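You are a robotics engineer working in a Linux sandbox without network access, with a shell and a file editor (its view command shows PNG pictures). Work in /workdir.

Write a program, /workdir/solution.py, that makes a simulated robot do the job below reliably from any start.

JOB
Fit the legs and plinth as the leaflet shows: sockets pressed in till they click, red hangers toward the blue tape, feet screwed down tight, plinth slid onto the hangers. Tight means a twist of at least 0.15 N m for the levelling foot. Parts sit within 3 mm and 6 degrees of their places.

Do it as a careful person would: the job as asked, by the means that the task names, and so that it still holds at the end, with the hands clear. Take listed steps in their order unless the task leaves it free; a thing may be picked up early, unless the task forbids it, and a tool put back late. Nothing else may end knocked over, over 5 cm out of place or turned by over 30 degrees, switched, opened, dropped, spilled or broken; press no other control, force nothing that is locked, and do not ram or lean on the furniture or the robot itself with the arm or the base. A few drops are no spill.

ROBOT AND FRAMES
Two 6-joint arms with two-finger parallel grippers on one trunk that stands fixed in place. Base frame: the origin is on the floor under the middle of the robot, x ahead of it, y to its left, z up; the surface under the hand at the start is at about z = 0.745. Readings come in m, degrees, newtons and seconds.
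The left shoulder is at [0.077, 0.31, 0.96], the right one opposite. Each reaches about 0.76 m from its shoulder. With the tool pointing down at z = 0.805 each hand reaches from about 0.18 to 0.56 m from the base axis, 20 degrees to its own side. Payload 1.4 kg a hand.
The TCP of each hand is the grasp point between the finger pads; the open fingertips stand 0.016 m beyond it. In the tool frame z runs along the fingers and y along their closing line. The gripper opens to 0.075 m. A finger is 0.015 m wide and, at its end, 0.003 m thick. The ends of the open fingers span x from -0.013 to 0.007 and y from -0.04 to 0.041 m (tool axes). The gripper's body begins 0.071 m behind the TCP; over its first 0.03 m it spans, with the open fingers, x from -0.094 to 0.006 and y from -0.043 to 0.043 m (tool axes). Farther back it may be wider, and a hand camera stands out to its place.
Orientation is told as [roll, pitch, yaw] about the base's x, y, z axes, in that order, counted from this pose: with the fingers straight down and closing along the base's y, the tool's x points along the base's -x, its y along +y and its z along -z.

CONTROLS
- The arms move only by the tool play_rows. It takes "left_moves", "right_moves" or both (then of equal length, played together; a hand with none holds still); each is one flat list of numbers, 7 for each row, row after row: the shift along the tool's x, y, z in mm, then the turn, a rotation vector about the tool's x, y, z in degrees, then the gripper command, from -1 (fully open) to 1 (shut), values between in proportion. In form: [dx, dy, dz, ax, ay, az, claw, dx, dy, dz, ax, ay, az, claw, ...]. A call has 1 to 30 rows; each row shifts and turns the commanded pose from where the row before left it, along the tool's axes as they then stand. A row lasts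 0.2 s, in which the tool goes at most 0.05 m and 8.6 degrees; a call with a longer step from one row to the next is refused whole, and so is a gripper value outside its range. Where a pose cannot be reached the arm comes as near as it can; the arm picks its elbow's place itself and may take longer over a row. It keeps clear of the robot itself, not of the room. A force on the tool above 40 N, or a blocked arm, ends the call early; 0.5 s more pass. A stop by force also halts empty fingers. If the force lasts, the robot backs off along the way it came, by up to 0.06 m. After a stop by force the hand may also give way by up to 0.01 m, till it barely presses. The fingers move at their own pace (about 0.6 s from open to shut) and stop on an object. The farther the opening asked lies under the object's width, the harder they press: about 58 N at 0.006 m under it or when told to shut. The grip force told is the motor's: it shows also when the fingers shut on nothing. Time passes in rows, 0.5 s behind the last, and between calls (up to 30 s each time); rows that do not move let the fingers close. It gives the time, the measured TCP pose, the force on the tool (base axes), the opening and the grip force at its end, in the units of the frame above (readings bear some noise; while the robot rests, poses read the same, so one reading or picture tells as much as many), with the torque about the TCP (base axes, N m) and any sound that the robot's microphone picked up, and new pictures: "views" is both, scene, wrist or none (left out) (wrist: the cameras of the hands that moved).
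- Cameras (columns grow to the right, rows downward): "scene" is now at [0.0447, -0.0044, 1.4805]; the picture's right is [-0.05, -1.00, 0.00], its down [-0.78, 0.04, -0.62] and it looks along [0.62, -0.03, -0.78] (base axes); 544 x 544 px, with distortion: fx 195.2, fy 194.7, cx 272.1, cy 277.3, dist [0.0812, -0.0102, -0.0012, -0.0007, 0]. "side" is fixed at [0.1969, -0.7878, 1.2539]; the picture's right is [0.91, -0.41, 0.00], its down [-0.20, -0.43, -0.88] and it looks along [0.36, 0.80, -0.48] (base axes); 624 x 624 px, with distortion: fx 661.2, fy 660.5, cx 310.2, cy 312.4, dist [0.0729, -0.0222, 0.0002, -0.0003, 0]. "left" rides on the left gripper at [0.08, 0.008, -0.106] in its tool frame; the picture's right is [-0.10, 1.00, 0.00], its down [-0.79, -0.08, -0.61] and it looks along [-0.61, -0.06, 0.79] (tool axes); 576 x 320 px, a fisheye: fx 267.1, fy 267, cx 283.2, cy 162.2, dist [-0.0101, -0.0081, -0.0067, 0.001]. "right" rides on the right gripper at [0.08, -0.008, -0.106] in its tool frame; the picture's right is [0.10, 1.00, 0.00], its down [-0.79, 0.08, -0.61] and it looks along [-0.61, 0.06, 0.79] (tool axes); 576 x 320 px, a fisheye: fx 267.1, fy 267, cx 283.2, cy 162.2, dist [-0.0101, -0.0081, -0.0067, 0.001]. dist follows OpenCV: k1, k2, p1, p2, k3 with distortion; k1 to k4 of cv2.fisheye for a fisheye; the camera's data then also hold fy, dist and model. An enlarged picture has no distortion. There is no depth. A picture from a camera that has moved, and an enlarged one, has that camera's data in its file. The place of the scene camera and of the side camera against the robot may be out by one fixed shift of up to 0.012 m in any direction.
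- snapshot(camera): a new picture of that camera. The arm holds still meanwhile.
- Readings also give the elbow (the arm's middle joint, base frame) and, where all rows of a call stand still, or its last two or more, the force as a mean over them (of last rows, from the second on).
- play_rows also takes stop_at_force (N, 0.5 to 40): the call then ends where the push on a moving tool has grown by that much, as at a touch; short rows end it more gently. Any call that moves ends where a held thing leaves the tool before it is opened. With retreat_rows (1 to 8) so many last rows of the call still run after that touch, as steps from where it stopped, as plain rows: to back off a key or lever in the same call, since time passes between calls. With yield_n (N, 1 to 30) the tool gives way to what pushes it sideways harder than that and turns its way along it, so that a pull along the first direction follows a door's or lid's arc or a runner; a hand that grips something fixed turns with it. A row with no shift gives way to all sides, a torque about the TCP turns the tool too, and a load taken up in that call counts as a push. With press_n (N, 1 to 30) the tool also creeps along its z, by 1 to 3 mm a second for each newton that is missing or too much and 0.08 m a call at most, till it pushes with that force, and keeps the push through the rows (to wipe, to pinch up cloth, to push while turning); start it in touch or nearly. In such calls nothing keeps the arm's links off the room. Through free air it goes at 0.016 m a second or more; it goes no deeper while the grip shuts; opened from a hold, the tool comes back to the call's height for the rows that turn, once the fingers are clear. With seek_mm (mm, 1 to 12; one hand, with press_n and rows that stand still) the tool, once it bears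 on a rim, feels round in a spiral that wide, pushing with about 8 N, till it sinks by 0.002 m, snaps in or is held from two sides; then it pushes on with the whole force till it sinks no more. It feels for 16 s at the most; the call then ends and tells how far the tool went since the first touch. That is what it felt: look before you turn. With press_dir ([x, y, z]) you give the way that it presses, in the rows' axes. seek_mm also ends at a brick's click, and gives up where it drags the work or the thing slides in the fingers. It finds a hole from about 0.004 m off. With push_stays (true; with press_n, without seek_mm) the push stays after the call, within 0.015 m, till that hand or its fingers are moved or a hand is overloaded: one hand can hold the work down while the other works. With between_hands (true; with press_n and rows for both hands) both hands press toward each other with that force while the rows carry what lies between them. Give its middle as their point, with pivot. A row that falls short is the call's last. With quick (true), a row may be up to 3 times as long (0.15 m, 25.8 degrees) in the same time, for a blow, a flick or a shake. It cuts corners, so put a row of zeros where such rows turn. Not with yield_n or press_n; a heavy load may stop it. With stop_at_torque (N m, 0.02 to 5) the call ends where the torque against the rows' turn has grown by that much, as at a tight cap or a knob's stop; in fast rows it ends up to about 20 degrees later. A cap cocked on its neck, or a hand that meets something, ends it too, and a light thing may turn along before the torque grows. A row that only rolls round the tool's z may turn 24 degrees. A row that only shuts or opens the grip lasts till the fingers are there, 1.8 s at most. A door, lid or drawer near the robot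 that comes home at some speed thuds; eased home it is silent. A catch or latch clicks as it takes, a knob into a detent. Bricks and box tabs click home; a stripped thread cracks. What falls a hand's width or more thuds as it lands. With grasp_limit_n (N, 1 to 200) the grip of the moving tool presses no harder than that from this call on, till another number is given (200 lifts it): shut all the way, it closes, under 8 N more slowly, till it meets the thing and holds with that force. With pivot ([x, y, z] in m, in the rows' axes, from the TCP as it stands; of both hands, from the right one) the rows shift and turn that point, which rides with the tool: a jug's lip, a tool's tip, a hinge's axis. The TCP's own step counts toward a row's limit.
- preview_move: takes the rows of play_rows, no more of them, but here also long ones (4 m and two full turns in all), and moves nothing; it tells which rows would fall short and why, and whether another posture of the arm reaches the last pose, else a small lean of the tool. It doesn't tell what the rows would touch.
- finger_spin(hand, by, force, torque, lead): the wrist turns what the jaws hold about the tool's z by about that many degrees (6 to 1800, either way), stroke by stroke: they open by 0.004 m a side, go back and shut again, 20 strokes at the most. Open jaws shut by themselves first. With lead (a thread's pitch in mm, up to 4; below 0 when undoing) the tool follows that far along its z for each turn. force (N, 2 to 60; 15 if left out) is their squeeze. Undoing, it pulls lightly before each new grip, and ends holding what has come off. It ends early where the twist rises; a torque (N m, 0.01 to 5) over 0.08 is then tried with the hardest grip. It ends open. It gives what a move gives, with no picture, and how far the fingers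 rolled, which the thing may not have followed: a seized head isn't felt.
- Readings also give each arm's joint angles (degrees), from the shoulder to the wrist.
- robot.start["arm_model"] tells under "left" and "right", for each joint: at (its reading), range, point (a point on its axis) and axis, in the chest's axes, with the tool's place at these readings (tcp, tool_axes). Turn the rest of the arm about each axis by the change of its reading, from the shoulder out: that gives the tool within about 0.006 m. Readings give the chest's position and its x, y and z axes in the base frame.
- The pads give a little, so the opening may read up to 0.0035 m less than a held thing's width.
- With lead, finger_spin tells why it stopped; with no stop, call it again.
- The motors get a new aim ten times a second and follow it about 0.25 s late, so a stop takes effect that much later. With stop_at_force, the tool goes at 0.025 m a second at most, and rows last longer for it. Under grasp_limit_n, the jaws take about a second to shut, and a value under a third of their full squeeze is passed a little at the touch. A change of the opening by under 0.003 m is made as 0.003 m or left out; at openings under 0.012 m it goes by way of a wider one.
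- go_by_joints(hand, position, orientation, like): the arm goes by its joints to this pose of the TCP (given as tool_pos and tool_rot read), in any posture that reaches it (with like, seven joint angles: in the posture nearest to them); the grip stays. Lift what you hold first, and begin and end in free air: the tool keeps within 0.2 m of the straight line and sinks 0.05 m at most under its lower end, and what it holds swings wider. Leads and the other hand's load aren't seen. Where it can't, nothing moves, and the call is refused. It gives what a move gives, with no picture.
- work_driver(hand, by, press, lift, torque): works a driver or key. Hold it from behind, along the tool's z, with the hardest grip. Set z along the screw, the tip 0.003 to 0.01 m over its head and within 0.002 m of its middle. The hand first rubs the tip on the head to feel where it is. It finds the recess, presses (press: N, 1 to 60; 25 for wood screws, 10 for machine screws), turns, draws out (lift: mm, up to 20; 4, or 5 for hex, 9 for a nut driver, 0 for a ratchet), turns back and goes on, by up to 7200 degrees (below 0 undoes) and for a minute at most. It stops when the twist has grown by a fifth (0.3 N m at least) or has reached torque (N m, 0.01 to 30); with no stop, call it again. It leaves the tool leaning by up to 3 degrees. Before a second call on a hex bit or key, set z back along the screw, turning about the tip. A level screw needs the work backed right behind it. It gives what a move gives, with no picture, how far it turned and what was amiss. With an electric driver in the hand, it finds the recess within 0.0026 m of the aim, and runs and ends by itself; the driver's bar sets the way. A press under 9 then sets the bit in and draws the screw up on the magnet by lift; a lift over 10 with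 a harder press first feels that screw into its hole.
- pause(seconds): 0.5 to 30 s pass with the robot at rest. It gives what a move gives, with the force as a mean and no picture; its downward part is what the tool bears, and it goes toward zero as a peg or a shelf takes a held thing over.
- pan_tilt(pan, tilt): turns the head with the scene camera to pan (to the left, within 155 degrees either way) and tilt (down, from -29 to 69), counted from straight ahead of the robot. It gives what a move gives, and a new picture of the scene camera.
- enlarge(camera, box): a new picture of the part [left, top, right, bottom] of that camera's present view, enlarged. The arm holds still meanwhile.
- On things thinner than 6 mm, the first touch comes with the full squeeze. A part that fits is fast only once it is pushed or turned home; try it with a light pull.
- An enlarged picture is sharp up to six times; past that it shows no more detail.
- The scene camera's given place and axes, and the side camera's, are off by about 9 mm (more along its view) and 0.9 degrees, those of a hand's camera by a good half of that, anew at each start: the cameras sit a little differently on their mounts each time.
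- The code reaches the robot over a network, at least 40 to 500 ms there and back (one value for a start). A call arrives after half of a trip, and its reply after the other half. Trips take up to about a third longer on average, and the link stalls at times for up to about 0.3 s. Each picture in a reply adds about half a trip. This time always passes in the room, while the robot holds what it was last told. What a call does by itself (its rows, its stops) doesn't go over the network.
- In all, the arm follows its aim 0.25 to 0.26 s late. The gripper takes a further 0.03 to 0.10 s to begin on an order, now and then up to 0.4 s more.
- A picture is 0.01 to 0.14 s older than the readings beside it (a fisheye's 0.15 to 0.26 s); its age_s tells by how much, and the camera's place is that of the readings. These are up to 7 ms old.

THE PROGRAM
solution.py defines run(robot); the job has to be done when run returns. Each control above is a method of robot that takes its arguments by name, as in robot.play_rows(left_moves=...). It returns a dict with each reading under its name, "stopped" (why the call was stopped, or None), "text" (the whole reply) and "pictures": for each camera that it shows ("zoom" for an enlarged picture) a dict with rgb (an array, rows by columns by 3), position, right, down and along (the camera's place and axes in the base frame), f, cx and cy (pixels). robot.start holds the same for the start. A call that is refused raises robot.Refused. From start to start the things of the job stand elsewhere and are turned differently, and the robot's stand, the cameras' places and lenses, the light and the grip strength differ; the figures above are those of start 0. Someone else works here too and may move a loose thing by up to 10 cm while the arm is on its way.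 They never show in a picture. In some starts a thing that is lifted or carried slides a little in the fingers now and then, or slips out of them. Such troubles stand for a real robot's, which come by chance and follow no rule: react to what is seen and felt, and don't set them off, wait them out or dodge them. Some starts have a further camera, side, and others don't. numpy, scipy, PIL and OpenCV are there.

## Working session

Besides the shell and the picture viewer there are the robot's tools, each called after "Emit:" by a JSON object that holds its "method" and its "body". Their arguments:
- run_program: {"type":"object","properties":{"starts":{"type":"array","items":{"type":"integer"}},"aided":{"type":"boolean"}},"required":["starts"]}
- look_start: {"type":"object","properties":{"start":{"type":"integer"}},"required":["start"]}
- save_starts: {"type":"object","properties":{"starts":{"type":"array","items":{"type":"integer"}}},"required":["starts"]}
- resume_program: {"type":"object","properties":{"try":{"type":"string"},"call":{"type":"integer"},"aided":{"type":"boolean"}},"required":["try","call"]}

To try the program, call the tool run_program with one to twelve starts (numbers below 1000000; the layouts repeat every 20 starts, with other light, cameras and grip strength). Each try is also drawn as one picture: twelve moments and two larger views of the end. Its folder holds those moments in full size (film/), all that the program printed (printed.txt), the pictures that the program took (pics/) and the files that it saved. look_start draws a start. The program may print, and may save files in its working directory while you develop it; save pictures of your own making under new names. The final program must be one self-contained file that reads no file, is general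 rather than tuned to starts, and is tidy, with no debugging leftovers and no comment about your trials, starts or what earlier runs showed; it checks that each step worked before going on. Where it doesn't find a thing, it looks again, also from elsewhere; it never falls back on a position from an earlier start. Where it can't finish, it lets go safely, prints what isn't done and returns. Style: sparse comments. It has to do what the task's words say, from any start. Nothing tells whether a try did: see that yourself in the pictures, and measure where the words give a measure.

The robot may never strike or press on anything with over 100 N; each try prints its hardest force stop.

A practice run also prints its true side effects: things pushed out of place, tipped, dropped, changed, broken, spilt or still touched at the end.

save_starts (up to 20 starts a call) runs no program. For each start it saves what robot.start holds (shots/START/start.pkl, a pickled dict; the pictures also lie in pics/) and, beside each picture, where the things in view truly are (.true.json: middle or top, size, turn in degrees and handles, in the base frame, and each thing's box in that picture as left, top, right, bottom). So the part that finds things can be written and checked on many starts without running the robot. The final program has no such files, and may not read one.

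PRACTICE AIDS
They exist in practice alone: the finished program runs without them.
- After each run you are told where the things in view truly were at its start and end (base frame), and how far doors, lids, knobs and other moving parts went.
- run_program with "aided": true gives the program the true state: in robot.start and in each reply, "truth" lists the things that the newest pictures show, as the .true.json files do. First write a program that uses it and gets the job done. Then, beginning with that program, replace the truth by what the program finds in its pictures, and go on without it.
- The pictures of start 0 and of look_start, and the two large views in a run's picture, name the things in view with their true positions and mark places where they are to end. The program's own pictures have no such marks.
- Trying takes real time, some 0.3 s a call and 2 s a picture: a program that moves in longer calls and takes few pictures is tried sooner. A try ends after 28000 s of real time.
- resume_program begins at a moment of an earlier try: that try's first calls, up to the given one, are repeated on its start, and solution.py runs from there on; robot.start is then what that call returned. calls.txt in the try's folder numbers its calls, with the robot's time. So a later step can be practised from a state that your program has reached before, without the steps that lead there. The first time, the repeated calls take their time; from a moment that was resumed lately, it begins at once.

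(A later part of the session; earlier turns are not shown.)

```bash
cd /workdir; for n in 6 3 15 2 19 0; do echo "== $n"; grep -E "TROUBLE|END|Error|DRAG" runs/014_start$n/log.txt | cut -c1-150 | head -20; done
```

```text
== 6
[54 127] TROUBLE the socket is not where it was
[81 193] TROUBLE the floor is not where it was
[118 283] TROUBLE the floor is not where it was
[151 352] TROUBLE the floor is not where it was
[186 428] TROUBLE the floor is not where it was
[220 504] TROUBLE the floor is not where it was
[244 556] TROUBLE the socket is not where it was
[272 619] TROUBLE the floor is not where it was
[307 696] TROUBLE the floor is not where it was
[343 774] TROUBLE the floor is not where it was
[367 832] TROUBLE the socket is not where it was
[395 894] TROUBLE the floor is not where it was
[429 970] TROUBLE the floor is not where it was
[454 1030] TROUBLE the socket is not where it was
[476 1041] END real 1719.14 cpu 426.49
== 3
[76 125] TROUBLE the floor is not where it was
[128 197] TROUBLE the socket has not stayed in its place
[146 220] TROUBLE the socket is not where it was
[164 241] TROUBLE the socket is not where it was
[191 276] TROUBLE the socket is not in the fingers
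[235 336] TROUBLE the floor is not where it was
[257 359] END real 646.36 cpu 84.43
== 15
[84 158] TROUBLE the arm cannot get there
[121 226] TROUBLE the socket is not where it was
[146 271] TROUBLE the arm cannot get there
[151 284] END real 526.57 cpu 73.4
== 2
[177 293] DRAG right [-80. -40.   0.   0.   0.   0.]
[327 524] TROUBLE the socket does not go in
    if s.clock>LIMIT: raise SystemError('time')
SystemError: time
[1156 1701] END real 3315.28 cpu 155.1
== 19
[110 189] TROUBLE the socket does not go in
[186 306] TROUBLE the floor is not where it was
[232 378] TROUBLE the floor is not where it was
[276 448] TROUBLE the floor is not where it was
[323 521] TROUBLE the floor is not where it was
[369 593] TROUBLE the floor is not where it was
[413 663] TROUBLE the floor is not where it was
[459 735] TROUBLE the floor is not where it was
[504 806] TROUBLE the floor is not where it was
[550 878] TROUBLE the floor is not where it was
[595 949] TROUBLE the floor is not where it was
[640 1020] TROUBLE the floor is not where it was
[684 1090] TROUBLE the floor is not where it was
[730 1163] TROUBLE the floor is not where it was
[764 1188] END real 2293.15 cpu 81.25
== 0
[104 166] DRAG right [-80.  40.   0.   0.   0.   0.]
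[741 1140] TROUBLE the post is not in its place
[790 1207] TROUBLE the post is not in its place
[794 1217] END real 2542.37 cpu 112.57
```

```bash
cd /workdir && head -75 runs/014_start3/log.txt | cut -c1-210
```

```text
[18 8]     #1 SURVEY board [0.41 0.01] -90.12 1.0 missing [0, 0, 0, 0, 0] [('post', 'any way', 0.75), ('post', 'any way', 0.7)]
[21 45]     #2 fingers 0.99/128 [ 1.8 -2.9  2.4 -0.3  0.1  0. ]
[22 45]     #3 calibrate 1.00/386 [-2.5  9.6 -4.  -2.3  1.8  4.1]
[24 50]     #4 calibrate 1.00/359 [ 0.3  1.5 -0.  -0.1  0.2  0.2]
[26 53]     #5 calibrate 0.99/371 [-0.3 -2.6 -0.1 -0.3 -0.2  0.1]
[28 56]     #6 calibrate 1.00/281 [-0.8  0.8 -0.2  0.1  0.3 -0. ]
[28 56] errors [-1.33 -0.06  0.   -0.66  2.66  3.21 -0.    0.01 -0.02 -0.37  0.09 -0.   -0.56 -7.32  0.43 -0.69  0.1   0.18  0.01  0.01  0.04]
[33 67]     #7 fingers 0.99/116 [10.7 -2.8 -8.6 -0.1  0.1  0.2]
[34 67]     #8 calibrate 0.45/374 [-5.3 -7.4 10.2  2.1 -0.4  0.5]
[36 72]     #9 calibrate 0.64/341 [ 4.9 18.8 11.6  3.7  0.   1.3]
[38 75]     #10 calibrate 0.63/354 [-3.  19.4 15.   3.4 -1.3  1.5]
[40 78]     #11 calibrate 0.81/247 [-0.8 25.8 10.   3.6 -2.1  1. ]
[40 78] errors [-0.98  0.19  0.12  3.16 -1.2  -0.05 -0.   -0.05 -0.06 -0.02  0.    0.    8.23  0.51  0.28 -0.05 -0.02 -0.03  0.04  0.09  0.  ]
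[53 84]     #12 SURVEY board [0.41 0.01] -90.14 1.0 missing [0, 0, 0, 0, 0] [('post', 'any way', 0.68)]
[53 84] STEP socket 2
[53 84] MOVE left socket 0.48 True [0.46 0.38 0.76] [ 0.33 -0.08  0.77] 5.79 7.5
[56 96]     #13 locate socket 1.00/225 [ 2.   4.8 -2.3  0.3 -1.2 -0.1]
[61 101]   take [ 0.34  0.49 -0.24 -0.14 -0.03 -0.27] width 33.2 34.5
[64 108]     #14 in hand 0.97/195 [-0.3 -0.5  0.6 -0.2 -0.1 -0. ]
[64 108]     #15 floor 0.99/114 [-0.  -0.8  1.6 -0.4  0.3 -0. ]
[68 112]     #16 in hand 0.97/194 [ 0.2  0.2  0.4  0.3  0.  -0. ]
[68 112]     #17 floor 1.00/39 [ 0.6  0.3  0.2 -0.1 -0.2  0. ]
[75 125]   corner [-0.71 -0.7   0.01] [0.41 0.07 0.85 0.41] depth 5.89 [-0.96 -1.24  4.12 -0.06  0.39 -0.2 ]
[76 125]     #18 in hand 0.96/194 [ 0.1 -0.  -0.   0.  -0.2  0.1]
[76 125]     #19 floor 0.95/24 [ 0.9  5.3  5.6 -0.6 -0.4 -0.1]
[76 125] TROUBLE the floor is not where it was
[80 134]     #20 in hand 0.99/194 [ 0.1 -0.1  0.1 -0.3 -0.8  0. ]
[82 138]   put down [ 2.43  0.59 -0.1  -0.   -0.24 -0.08]
[98 146]     #21 SURVEY board [0.41 0.01] -90.7 1.0 missing [0, 0, 0, 0, 0] [('post', 'any way', 0.68)]
[98 146] STEP socket 2
[98 146] MOVE left socket 0.48 True [0.39 0.48 0.76] [ 0.33 -0.08  0.77] 5.7 7.5
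[101 158]     #22 locate socket 0.98/226 [ 1.4  7.4 -2.9  3.1 -1.6  0.3]
[107 164]   take [-1.55  0.04 -0.66 -0.02 -0.08  0.19] width 33.2 34.5
[110 172]     #23 in hand 0.97/191 [ 0.4 -0.3 -0.2  0.1 -0.4  0.2]
[110 172]     #24 floor 1.00/197 [-0.6 -1.4  1.3 -0.3 -0.  -0.2]
[114 175]     #25 in hand 1.00/191 [ 0.  -0.   0.3  0.   0.1 -0.1]
[114 175]     #26 floor 0.98/51 [ 0.3  0.4 -0.3  0.  -0.1  0.2]
[120 187]   corner [ 0.71  0.7  -0.  ] [0.37 0.35 0.36 0.07] depth 5.41 [ 0.11  0.02  4.59 -0.   -0.38 -0.24]
[121 187]     #27 in hand 0.96/191 [-0.4  0.1  0.4 -0.4  0.5 -0.1]
[121 187]     #28 floor 1.00/34 [-0.4 -0.5  0.8 -0.  -0.1 -0.3]
[121 187]   started? -0.3 0.5 4.29
[122 189]   press 14 [-0.02  0.96  1.84  0.19  0.03 -0.26] [-0.67  0.36 14.23] None None
[123 191]       ! play_rows snap None
[123 191]   press 22 [ 0.29  1.8  -3.45  0.29  0.03 -0.15] [ 1.24 -1.92 20.56] None snap
[128 197]     #29 floor 0.70/86 [-6.9 -2.1 -2.7 -0.4 -1.   0.6]
[128 197]     #30 fitted socket 0.58/247 [ 0.3  2.5  5.1  1.1 -0.2 -0.2]
[128 197]   inspect socket [ 0.34  2.45  5.14  1.09 -0.19 -0.17] True
[128 197] TROUBLE the socket has not stayed in its place
[143 206]     #31 SURVEY board [0.41 0.01] -90.73 0.94 missing [0, 0, 0, 0, 0] [('post', 'any way', 0.68)]
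[143 206] STEP socket 2
[143 206] MOVE right socket 0.1 False [ 0.33 -0.08  0.79] [ 0.29 -0.47  0.76] 7.12 0.0
[146 220]     #32 locate socket 0.68/133 [  -4.2    4.4   10.    -2.7 -174.4    0.9]
[146 220] TROUBLE the socket is not where it was
[161 229]     #33 SURVEY board [0.41 0.01] -90.73 0.94 missing [0, 0, 0, 0, 0] [('post', 'any way', 0.68)]
[161 229] STEP socket 2
[161 229] MOVE right socket 0.09 False [ 0.33 -0.08  0.79] [ 0.29 -0.47  0.76] 6.45 0.0
[164 241]     #34 locate socket 0.68/234 [ 0.6  2.4 -5.4  3.7  3.8  1.7]
[164 241] TROUBLE the socket is not where it was
[179 250]     #35 SURVEY board [0.41 0.01] -90.74 0.94 missing [0, 0, 0, 0, 0] [('post', 'any way', 0.68)]
[179 250] STEP socket 2
[179 250] MOVE right socket 0.09 False [ 0.33 -0.08  0.79] [ 0.29 -0.47  0.76] 6.44 0.0
[182 263]     #36 locate socket 0.70/136 [  -3.    -2.    10.8   -3.6 -175.     3.2]
[182 263] STEP socket 2
[182 263] MOVE right socket 16.0 False [ 0.32 -0.08  0.8 ] [ 0.29 -0.47  0.77] 1.35 0.0
[184 266]     #37 locate socket 0.74/135 [  2.8   3.5 -10.1   0.5   3.3   0.2]
[188 272]   take [-0.23 -0.31  1.16 -0.09 -0.2  -0.1 ] width 33.2 50.0
[191 276] TROUBLE the socket is not in the fingers
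[206 284]     #38 SURVEY board [0.41 0.01] -90.88 0.94 missing [0, 0, 0, 0, 0] [('post', 'any way', 0.68)]
[206 284] STEP socket 2
[206 284] MOVE right socket 0.08 False [ 0.33 -0.08  0.79] [ 0.29 -0.47  0.76] 6.35 0.0
[209 297]     #39 locate socket 0.73/247 [ 0.5  2.  -4.5  7.4  2.9  2.9]
[215 304]   take [-0.4   1.87 -0.85  0.09 -0.29 -0.18] width 34.0 34.5
[217 310]       ! play_rows pop, thud None
[218 310]     #40 in hand 0.80/188 [ 0.4 -0.5 -8.5 -1.8 10.8  1.3]
[220 314]   put down [-0.33 -1.77  4.21 -0.13  0.01 -0.06]
```

```bash
cd /workdir; ls; wc -l src/*.py; ls runs/014_start0 | head -30
```

```text
__pycache__
all20.sh
build.sh
dev.py
dv.py
exp
inspect0.py
kin0.py
mk.sh
mock.py
mont.py
pics
plot.py
runs
sh.py
shots
solution.py
src
start0
survey.py
t1.py
t10.py
t11.py
t12.py
t13.py
t14.py
t15.py
t16.py
t17.py
t18.py
t19.py
t2.py
t20.py
t21.py
t22.py
t3.py
t4.py
t5.py
t6.py
t7.py
t8.py
t9.py
  100 src/a_geom.py
  205 src/b_shapes.py
  210 src/c_vision.py
  159 src/d_arm.py
   83 src/e_kinds.py
  310 src/f_scene.py
  301 src/g_plan.py
  239 src/h_hands.py
  359 src/i_job.py
 1966 total
calls.txt
dbg_001_scene.jpg
dbg_002_fingers.jpg
dbg_003_calibrate.jpg
dbg_004_calibrate.jpg
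dbg_005_calibrate.jpg
dbg_006_calibrate.jpg
dbg_007_fingers.jpg
dbg_008_calibrate.jpg
dbg_009_calibrate.jpg
dbg_010_calibrate.jpg
dbg_011_calibrate.jpg
dbg_012_scene.jpg
dbg_013_locate_socket.jpg
dbg_014_in_hand.jpg
dbg_015_floor.jpg
dbg_016_in_hand.jpg
dbg_017_floor.jpg
dbg_018_floor.jpg
dbg_019_fitted_socket.jpg
dbg_020_locate_socket.jpg
dbg_021_in_hand.jpg
dbg_022_floor.jpg
dbg_023_in_hand.jpg
dbg_024_floor.jpg
dbg_025_in_hand.jpg
dbg_026_floor.jpg
dbg_027_floor.jpg
dbg_028_fitted_socket.jpg
dbg_029_floor.jpg
```

```bash
cd /workdir; cat src/a_geom.py src/b_shapes.py src/c_vision.py
```

```text
"""Fits sockets, posts, hangers, feet and the plinth to an upturned unit floor."""
import itertools
import math

import cv2
import numpy as np
from scipy.optimize import least_squares
from scipy.spatial import ConvexHull
from scipy.spatial.transform import Rotation

MM = 0.001
UP = np.array([0.0, 0.0, 1.0])
TABLE_Z, TRAY_Z, BOARD_Z = 0.745, 0.754, 0.774


class Trouble(Exception):
    """A step did not work."""


# ---------------------------------------------------------------- poses

def unit(v):
    v = np.asarray(v, float)
    return v / np.maximum(np.linalg.norm(v, axis=-1, keepdims=True), 1e-12)


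def size(v):
    return float(np.linalg.norm(v))


def turn(vector):
    return cv2.Rodrigues(np.asarray(vector, float))[0]


def turn_of(R):
    return Rotation.from_matrix(R[:3, :3]).as_rotvec()


def pose(R=None, p=(0, 0, 0)):
    T = np.eye(4)
    if R is not None:
        T[:3, :3] = R[:3, :3]
    T[:3, 3] = p
    return T


def shift(x=0.0, y=0.0, z=0.0):
    return pose(None, (x, y, z))


def rot(axis, degrees):
    c, s = math.cos(math.radians(degrees)), math.sin(math.radians(degrees))
    i, j = {"x": (1, 2), "y": (2, 0), "z": (0, 1)}[axis]
    T = np.eye(4)
    T[i, i], T[i, j], T[j, i], T[j, j] = c, -s, s, c
    return T


def inv(T):
    return pose(T[:3, :3].T, -T[:3, :3].T @ T[:3, 3])


def apply(T, P):
    return np.asarray(P, float) @ T[:3, :3].T + T[:3, 3]


def moved(T, v):
    return pose(T, T[:3, 3] + v)


def raised(T, dz):
    return moved(T, UP * dz)


def nudged(T, x):
    """T shifted by x[:3] and turned about its own origin by x[3:], in the outer axes."""
    return pose(turn(x[3:]) @ T[:3, :3], T[:3, 3] + x[:3])


def offset(A, B):
    """The nudge that takes A to B."""
    return np.r_[B[:3, 3] - A[:3, 3], turn_of(B[:3, :3] @ A[:3, :3].T)]


def angle(a, b):
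    return math.degrees(math.acos(np.clip(unit(a) @ unit(b), -1, 1)))


def yaw_of(T):
    return math.degrees(math.atan2(T[1, 0] - T[0, 1], T[0, 0] + T[1, 1]))


def wrap(degrees, period=360):
    return (degrees + period / 2) % period - period / 2


def level(T):
    return pose(rot("z", yaw_of(T)), T[:3, 3])


# ---------------------------------------------------------------- shapes (given in mm)

def rect(x0, x1, y0, y1):
    return np.array([[x0, y0], [x1, y0], [x1, y1], [x0, y1]], float)


def square(side):
    return rect(-side / 2, side / 2, -side / 2, side / 2)


def circle(radius, x=0.0, y=0.0, n=32):
    a = np.arange(n) * 2 * math.pi / n
    return np.c_[x + radius * np.cos(a), y + radius * np.sin(a)]


class Shape:
    """Edge samples to look for in pictures, and convex solids that hide them."""

    def __init__(self, step):
        self.step, self.rows, self.solids, self.boxes = step, [], [], []

    def edge(self, a, b, n1, n2, bevel=0.0, smooth=False):
        a, b = np.array(a, float), np.array(b, float)
        n = max(1, round(size(b - a) / self.step))
        for t in (np.arange(n) + 0.5) / n:
            self.rows.append(np.r_[(a + t * (b - a)) * MM, unit(b - a), n1, n2, bevel * MM, smooth])

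    def outline(self, poly, z, up=None, bevel=0.0):
        """The rim of a prism's end face, or with no `up` a line drawn on a top face."""
        for a, b in zip(poly, np.roll(poly, -1, 0)):
            side = unit([b[1] - a[1], a[0] - b[0], 0])
            self.edge([*a, z], [*b, z], UP * (up or 1), side if up else UP, bevel)

    def prism(self, poly, z0, z1, bevel=0.0, ends=(True, True)):
        """Counter-clockwise for an outer wall, clockwise for a hole."""
        for wanted, z, up in zip(ends, (z0, z1), (-1, 1)):
            if wanted:
                self.outline(poly, z, up, bevel)
        for a, b, c in zip(np.roll(poly, 1, 0), poly, np.roll(poly, -1, 0)):
            n1, n2 = unit([b[1] - a[1], a[0] - b[0], 0]), unit([c[1] - b[1], b[0] - c[0], 0])
            smooth, convex = n1 @ n2 > 0.7, np.cross(n1, n2)[2] > 0
            self.edge([*b, z0 + bevel], [*b, z1 - bevel], n1, n2, bevel * (convex and not smooth), smooth)

    def solid(self, poly, z0, z1):
        side = unit((np.roll(poly, -1, 0) - poly) @ [[0, -1], [1, 0]])
        planes = np.c_[side, np.zeros(len(poly)), (side * poly).sum(1) * MM]
        self.solids.append(np.r_[planes, [[0, 0, 1, z1 * MM], [0, 0, -1, -z0 * MM]]])
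        self.boxes.append(np.r_[np.c_[poly, np.full(len(poly), z0)], np.c_[poly, np.full(len(poly), z1)]] * MM)

    def block(self, poly, z0, z1, bevel=0.0, ends=(True, True)):
        self.prism(poly, z0, z1, bevel, ends)
        self.solid(poly[::max(1, len(poly) // 16)], z0, z1)

    def walls(self, outer, inner, z0, z1):
        o, i = outer / 2, inner / 2
        for r in ((-o, o, i, o), (-o, o, -o, -i), (i, o, -o, o), (-o, -i, -o, o)):
            self.solid(rect(*r), z0, z1)

    def add(self, other, T):
        rows = np.array(other.rows)
        for i in (0, 3, 6, 9):
            rows[:, i:i + 3] = rows[:, i:i + 3] @ T[:3, :3].T + (T[:3, 3] if i == 0 else 0)
        self.rows += list(rows)
        for planes, corners in zip(other.solids, other.boxes):
            normals = planes[:, :3] @ T[:3, :3].T
            self.solids.append(np.c_[normals, planes[:, 3] + normals @ T[:3, 3]])
            self.boxes.append(apply(T, corners))

    def done(self):
        rows = np.array(self.rows)
        self.points, self.tangents, self.n1, self.n2 = (rows[:, i:i + 3] for i in (0, 3, 6, 9))
        self.bevel, self.smooth = rows[:, 12:13], rows[:, 13] > 0
        if self.boxes:
            self.corners = np.concatenate(self.boxes)
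            self.middle = (self.corners.min(0) + self.corners.max(0)) / 2
        return self


def socket_shape(flange=3.9, top=25.8, outer=34.5, inner=26.5, peg=4.0, bevel=1.35):
    s = Shape(2.5)
    s.block(square(50), 0, flange, bevel)
    s.prism(square(outer), flange, top, bevel, (False, True))
    s.outline(square(outer), flange)
    s.prism(square(inner)[::-1], flange, top, bevel, (False, True))
    s.walls(outer, inner, flange, top)
    for x, y in square(34):
        s.prism(circle(peg, x, y, 12), -7, 0, 0, (False, False))
        s.solid(circle(peg - 0.5, x, y, 6), -10, 0)
    return s.done()


def post_shape(ring=10.8, bore=8.25, bevel=1.7):
    s = Shape(2.5)
    s.block(square(26), 0, 78, bevel)
    s.outline(circle(ring, n=24), 78)
    s.outline(circle(bore, n=24), 78)
    return s.done()


def hanger_shape(outer=34.9, inner=26.6, neck=4.2, back=29.5, front=32.8, wing=13.8, high=16.0, bevel=1.1):
    s, o = Shape(2.5), outer / 2
    half = [(o, -o), (o, o), (neck, o), (neck, back), (wing, back), (wing, front)]
    s.prism(np.array(half + [(-x, y) for x, y in half[::-1]]), 0, high, bevel)
    s.prism(square(inner)[::-1], 0, high, bevel)
    s.walls(outer, inner, 0, high)
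    s.solid(rect(-neck, neck, o - 2, back + 2), 0, high)
    s.solid(rect(-wing, wing, back, front), 0, high)
    return s.done()


def foot_shape(radius=21.2, under=14.0, top=28.8, ring=17.0, pad=12.0, stem=7.5, bevel=2.2):
    s = Shape(2.5)
    s.block(circle(radius, n=48), under, top, bevel)
    s.outline(circle(ring), top)
    s.outline(circle(pad, n=24), top)
    s.block(circle(stem, n=16), 0, under, 0, (True, False))
    return s.done()


def plinth_shape(length=268.0, thick=16.0, high=88.0, apart=85.0, half=17.75, inner=15.25, gap=6.1, deep=8.3, slot=5.8,
                 low=22.3, top=50.0):
    s = Shape(4)
    s.block(rect(-length / 2, length / 2, 0, thick), 0, high)
    s.step = 2
    for x, side in itertools.product((apart, -apart), (1, -1)):
        hook = np.array([(half, 0), (inner, 0), (inner, -slot), (gap, -slot), (gap, -deep), (half, -deep)])
        s.prism((hook * [side, 1] + [x, 0])[::side], low, top)
        s.solid(rect(*sorted((x + side * gap, x + side * half)), -deep, -slot), low, top)
        s.solid(rect(*sorted((x + side * inner, x + side * half)), -deep, 2), low, top)
    return s.done()


def finger_shape(width):
    """The outline of both fingers as the hand's own camera sees it, in the tool's axes."""
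    s, ahead = Shape(1.5), np.array([1.0, 0, 0])
    back = [(7, 3.05, 14.5), (7.1, 7.55, -11.1), (7.3, 23.65, -50)]
    pad = [(7, 0, 16), (-3.85, 0, 16), (-17.6, 0, 0), (-29.7, 0, -19.8)]
    for side, outline in itertools.product((1, -1), (back, pad)):
        corners = [(x, side * (width / MM / 2 + y), z) for x, y, z in outline]
        for a, b in zip(corners, corners[1:]):
            s.edge(a, b, ahead, ahead)
    return s.done()


def hull(points):
    planes = np.unique(ConvexHull(np.array(points) * MM).equations.round(6), axis=0)
    return planes * [1, 1, 1, -1]


# Slices through a finger: z, how far it reaches toward -x, and its thickness.
FINGER = [(16, -4, 3), (0, -18, 5.5), (-11, -27, 7.6), (-33, -49, 17), (-50, -90, 24), (-62, -97, 24)]


def hand_solids(width):
    half = width / MM / 2
    solids = [hull([(x, side * (half + y), z) for z, far, thick in piece for x in (7.2, far) for y in (0, thick)])
              for side in (1, -1) for piece in (FINGER[:3], FINGER[2:4], FINGER[3:])]
    return solids + [hull(list(itertools.product((-94, 9), (-50, 50), (-54, -90))))]


def hand_balls(hand, closed, opened):
    """Rows of centre and radius: balls that cover the hand between two openings, in the tool's axes."""
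    z, far, thick = np.array(FINGER[::-1]).T
    balls = []
    for height in (16, 10, 2, -8, -19, -30, -41, -51, -60):
        end, back = np.interp(height, z, far), np.interp(height, z, thick)
        for x in np.linspace(7, end, 2 + int((7 - end) / 13)):
            out = max(3, back * min(1, 1.25 - (7 - x) / (7 - end) * 0.75))
            balls += [(x, side * y, height, 0) for side in (1, -1) for y in (closed / MM / 2 + 1.5, opened / MM / 2 + out)]
    balls += [(x, y, -76, 15) for x in (-84, -58, -32, -4) for y in (-35, -12, 12, 35)]
    balls += [(-44, 0, height, 35) for height in (-105, -135)]
    balls += [(x, 0, -123, 12) for x in (0, 20, 40, 60)]
    balls += [(88, 9 if hand == "left" else -9, -118, 25), (-84, 0, -96, 20), (-44, 0, -180, 60)]
    return np.array(balls) * MM


SEATS = np.array([[85, 51.3], [-85, 51.3], [85, -75.2], [-85, -75.2]])
HOLES = np.array([seat + corner for seat in SEATS for corner in square(34)])


def board_shape(holes=HOLES, hole=4.3, tape=109.2, bevel=0.3):
    s = Shape(6)
    s.outline(rect(-134, 134, -120, 120), 0, 1, bevel)
    s.solid(rect(-134, 134, -120, 120), -18, 0)
    s.edge([-134, tape, 0], [134, tape, 0], UP, UP)
    for x, y in holes:
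        s.outline(circle(hole / math.cos(math.pi / 12), x, y, 12), 0)
    return s.done()


def tray_shape():
    s = Shape(6)
    s.block(rect(-152, 152, -417, 417), -9, 0, 0, (False, True))
    for xs, ys, dx, dy, high in (((7, 92), (212, 307), 24, 7.8, 12), ((22.5, 101), (-200, -279.5), 15.7, 15.7, 13.5),
                                 ((-27.5, 32), (-368, -397), 14.5, 6, 14)):
        for x, y in itertools.product(xs, ys):
            s.block(rect(x - dx, x + dx, y - dy, y + dy), 0, high, 0, (False, True))
    return s.done()


def leaflet_shape():
    """Its origin is the middle of its lower edge, and x runs up the sheet."""
    s = Shape(8)
    s.block(rect(0, 300, -210, 210), -4, 0, 0, (False, True))
    return s.done()
# ---------------------------------------------------------------- fitting shapes to pictures

def camera_pose(pic):
    R = Rotation.from_matrix(np.c_[pic["right"], pic["down"], pic["along"]]).as_matrix()
    return pose(R, pic["position"])


def pixels(pic, C):
    """Where points given in the camera's axes lie in one of its plain, distorted pictures."""
    k = pic["dist"]
    if pic["model"] == "fisheye":
        r = np.maximum(np.hypot(C[:, 0], C[:, 1]), 1e-9)
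        t = np.minimum(np.arctan2(r, C[:, 2]), 1.3)
        xy = C[:, :2] * (t * (1 + k[0] * t**2 + k[1] * t**4 + k[2] * t**6 + k[3] * t**8) / r)[:, None]
    else:
        xy = C[:, :2] / C[:, 2:]
        r2 = np.minimum((xy**2).sum(1, keepdims=True), 4)
        xy = xy * (1 + k[0] * r2 + k[1] * r2**2)
    return xy * [pic["f"], pic["fy"]] + [pic["cx"], pic["cy"]]


def sample(image, u):
    flat = u.reshape(len(u), -1, 2).astype(np.float32)
    out = cv2.remap(image, flat[..., 0], flat[..., 1], cv2.INTER_LINEAR, borderMode=cv2.BORDER_REPLICATE)
    return out.reshape(u.shape[:-1] + image.shape[2:])


class View:
    """An enlarged (pinhole) picture and its camera's pose."""

    def __init__(self, pic, T):
        self.T, self.f, self.centre = T, pic["f"], np.array([pic["cx"], pic["cy"]])
        self.rgb = np.asarray(pic["rgb"], np.float32)
        self.tone = np.log(cv2.GaussianBlur(self.rgb, (0, 0), 0.9) + 30)
        self.limit = np.array(self.rgb.shape[1::-1]) - 1
        self.edges = {}

    def project(self, P):
        C = apply(inv(self.T), P)
        return C[..., :2] / np.maximum(C[..., 2:], 1e-3) * self.f + self.centre

    def rays(self, u):
        xy = (np.asarray(u, float) - self.centre) / self.f
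        return np.concatenate([xy, np.ones_like(xy[..., :1])], -1) @ self.T[:3, :3].T

    def on_plane(self, u, z):
        d = self.rays(u)
        return self.T[:3, 3] + d * (z - self.T[2, 3]) / d[..., 2:]

    def inside(self, u, margin=3):
        return ((u > margin) & (u < self.limit - margin)).all(-1)

    def edge_maps(self, blur):
        """Edge strength from 0 to 1 in eight directions."""
        if blur not in self.edges:
            gx, gy = (cv2.Sobel(self.tone, -1, i, 1 - i, scale=0.125) for i in (1, 0))
            xx, xy, yy = (cv2.GaussianBlur((a * b).mean(2), (0, 0), 0.8) for a, b in ((gx, gx), (gx, gy), (gy, gy)))
            maps = []
            for a in np.arange(8) * math.pi / 8:
                c, s = math.cos(2 * a), math.sin(2 * a)
                along = np.maximum((xx - yy) * c + 2 * xy * s - 0.6 * (xx + yy), 0) / 0.4
                maps.append(cv2.GaussianBlur(along / (xx + yy + 0.02**2), (0, 0), blur))
            self.edges[blur] = np.array(maps)
        return self.edges[blur]


def hidden(P, eye, solids, grow):
    """Which of the points P lie behind one of the convex solids."""
    out = np.zeros(len(P), bool)
    for planes in solids:
        start = P @ planes[:, :3].T - planes[:, 3] - grow
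        rate = (eye - P) @ planes[:, :3].T
        t = -start / np.where(np.abs(rate) < 1e-12, 1e-12, rate)
        enter = np.where(rate < 0, t, 0).max(1)
        out |= np.maximum(enter, 0) < np.where(rate >= 0, t, 1).min(1)
    return out


def covered(P, view, blockers):
    out = np.zeros(len(P), bool)
    for solids, T, grow in blockers:
        back = inv(T)
        out |= hidden(apply(back, P), apply(back, view.T[:3, 3]), solids, grow)
    return out


def seen_edges(shape, T, view, blockers=()):
    """The visible edge samples: points (shape's axes), pixels and picture normals."""
    eye = apply(inv(T), view.T[:3, 3])
    sight = unit(eye - shape.points)
    f1, f2 = (shape.n1 * sight).sum(1) > 0, (shape.n2 * sight).sum(1) > 0
    keep = np.where(shape.smooth, f1 ^ f2, f1 | f2)
    corner = (shape.n1 + shape.n2)[keep]
    out = unit(np.cross(shape.tangents[keep], sight[keep]))
    out *= np.sign((out * corner).sum(1, keepdims=True))
    out = np.where((f1 & f2)[keep, None], unit(corner), out)
    P, D = shape.points[keep] + shape.bevel[keep] * (out - corner), shape.tangents[keep]
    W = apply(T, P)
    u = view.project(W)
    keep = view.inside(u) & ~hidden(P, eye, shape.solids, -0.55 * MM) & ~covered(W, view, blockers)
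    d = unit(view.project(apply(T, P[keep] + D[keep] * 1e-4)) - u[keep])
    return P[keep], u[keep], d[:, ::-1] * [1, -1]


def find_edges(view, u, normal, reach):
    """Offsets along the normals to the likeliest edges, and how clear these are."""
    s = np.arange(-reach - 1.5, reach + 1.6, 0.5)
    along = normal[:, None, None, ::-1] * [1, -1] * np.array([-1.5, 0, 1.5])[:, None]
    profile = sample(view.tone, u[:, None, None] + normal[:, None, None] * s[:, None, None] + along).mean(2)
    g = np.sqrt(((profile[:, 2:] - profile[:, :-2])**2).mean(2))
    low, mid, high = g[:, :-2], g[:, 1:-1], g[:, 2:]
    s = s[2:-2]
    clear = mid**2 / (mid**2 + 0.015**2) * ((mid >= low) & (mid > high))
    best = (clear * mid**0.3 * np.exp(-(s / reach)**2)).argmax(1)
    low, mid, high, clear = (a[np.arange(len(u)), best] for a in (low, mid, high, clear))
    return s[best] + 0.25 * np.clip((high - low) / np.maximum(2 * mid - low - high, 1e-9), -1, 1), clear


def slide(shape, T, view, blockers, reach, blur=1.5):
    """Best shift of the shape across the picture within reach (pixels): score and pose."""
    P, u, normal = seen_edges(shape, T, view, blockers)
    if len(P) < 12:
        return 0.0, T
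    pick = slice(None, None, max(1, len(P) // 150))
    maps, step = view.edge_maps(blur), max(1, int(blur))
    way = np.round(np.arctan2(normal[pick, 1], normal[pick, 0]) / math.pi * 8).astype(int) % 8
    s = np.arange(-int(reach / step), int(reach / step) + 1) * step
    x, y = (np.clip(np.round(u[pick, i, None] + s).astype(int), 0, view.limit[i]) for i in (0, 1))
    score = maps[way[:, None, None], y[:, :, None], x[:, None, :]].mean(0)
    score *= 1 - 0.15 * (s[:, None]**2 + s**2) / reach**2
    j, i = np.unravel_index(score.argmax(), score.shape)
    depth = apply(inv(view.T) @ T, P.mean(0))[2]
    return float(score[j, i]), moved(T, view.T[:3, :2] @ [s[i], s[j]] * depth / view.f)


class Fit:
    """A fitted pose, the share of its visible edges that the pictures bear out, and their number."""

    def __init__(self, T, support=0.0, count=0):
        self.T, self.support, self.count = T, support, count
        self.merit = count * (support - 0.5)

    def good(self, support=0.55, count=25):
        return self.support >= support and self.count >= count


def spread(mm, degrees, frame=None, T=None):
    """Prior weights of a pose T from its scatter along and about the room's axes, or those of a frame."""
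    weights = np.diag(1 / np.r_[np.broadcast_to(mm, 3) * MM, np.radians(np.broadcast_to(degrees, 3))]**2)
    if frame is None:
        return weights
    R, J = frame[:3, :3].T, np.zeros((6, 6))
    J[:3, :3] = J[3:, 3:] = R
    J[:3, 3:] = R @ np.cross(np.eye(3), frame[:3, 3] - T[:3, 3]).T
    return J.T @ weights @ J


def fit(shape, T, views, prior, blockers=(), anchor=None, reaches=(6, 4, 3, 2, 2)):
    """Draws the shape's edges onto those in the views; the prior ties it to the anchor pose."""
    anchor = T if anchor is None else anchor
    result = Fit(T)
    for reach in reaches:
        marks = []
        for view in views:
            P, u, normal = seen_edges(shape, T, view, blockers)
            if len(P):
                gap, clear = find_edges(view, u, normal, reach)
                marks.append((view, P, u + normal * gap[:, None], normal, clear))
        if not marks:
            return Fit(T)
        for _ in range(3):
            H, b, hits = prior.copy(), prior @ offset(T, anchor), []
            for view, P, goal, normal, clear in marks:
                W = apply(T, P)
                C = apply(inv(view.T), W)
                miss = ((goal - view.project(W)) * normal).sum(1)
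                g = np.c_[normal, -(normal * C[:, :2]).sum(1) / C[:, 2]] * view.f / C[:, 2:] @ view.T[:3, :3].T
                J = np.c_[g, np.cross(W - T[:3, 3], g)]
                w = clear / (1 + (miss / (0.35 * reach))**2)**2
                H += J.T @ (J * w[:, None])
                b += J.T @ (miss * w)
                hits.append(np.minimum(1, 1.5 * clear) * (np.abs(miss) < 1 + 0.25 * MM * view.f / C[:, 2]))
            T = nudged(T, np.linalg.solve(H, b))
        hits = np.concatenate(hits)
        result = Fit(T, float(hits.mean()), len(hits))
    return result


def search(shape, guesses, views, prior, blockers=(), reach=12 * MM, keep=3):
    """The best fit from several rough poses, each of which may be off by `reach` across the picture."""
    view = views[0]
    scale = view.f / size(guesses[0][:3, 3] - view.T[:3, 3])
    blur = 1.5 if reach * scale < 40 else 3.0
    slid = sorted((slide(shape, T, view, blockers, reach * scale, blur) for T in guesses), key=lambda s: -s[0])
    fits = [fit(shape, T, views, prior, blockers, reaches=(9, 6, 4, 3, 2, 2)) for _, T in slid[:keep]]
    return max(fits, key=lambda f: f.merit)


def enlarged(robot, camera, lens, T, points, least):
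    """An enlarged view round the given points, from a camera at pose T."""
    u = pixels(lens, apply(inv(T), points))
    limit = np.array(lens["rgb"].shape[1::-1])
    half = np.minimum(np.maximum(np.ptp(u, axis=0), least), limit) / 2
    middle = np.clip((u.min(0) + u.max(0)) / 2, half, limit - half)
    box = [int(b) for b in (*(middle - half), *(middle + half))]
    return View(robot.enlarge(camera=camera, box=box)["pictures"]["zoom"], T)


def around(points, margin):
    return (np.reshape(points, (-1, 1, 3)) + np.r_[np.eye(3), -np.eye(3)] * margin).reshape(-1, 3)
```

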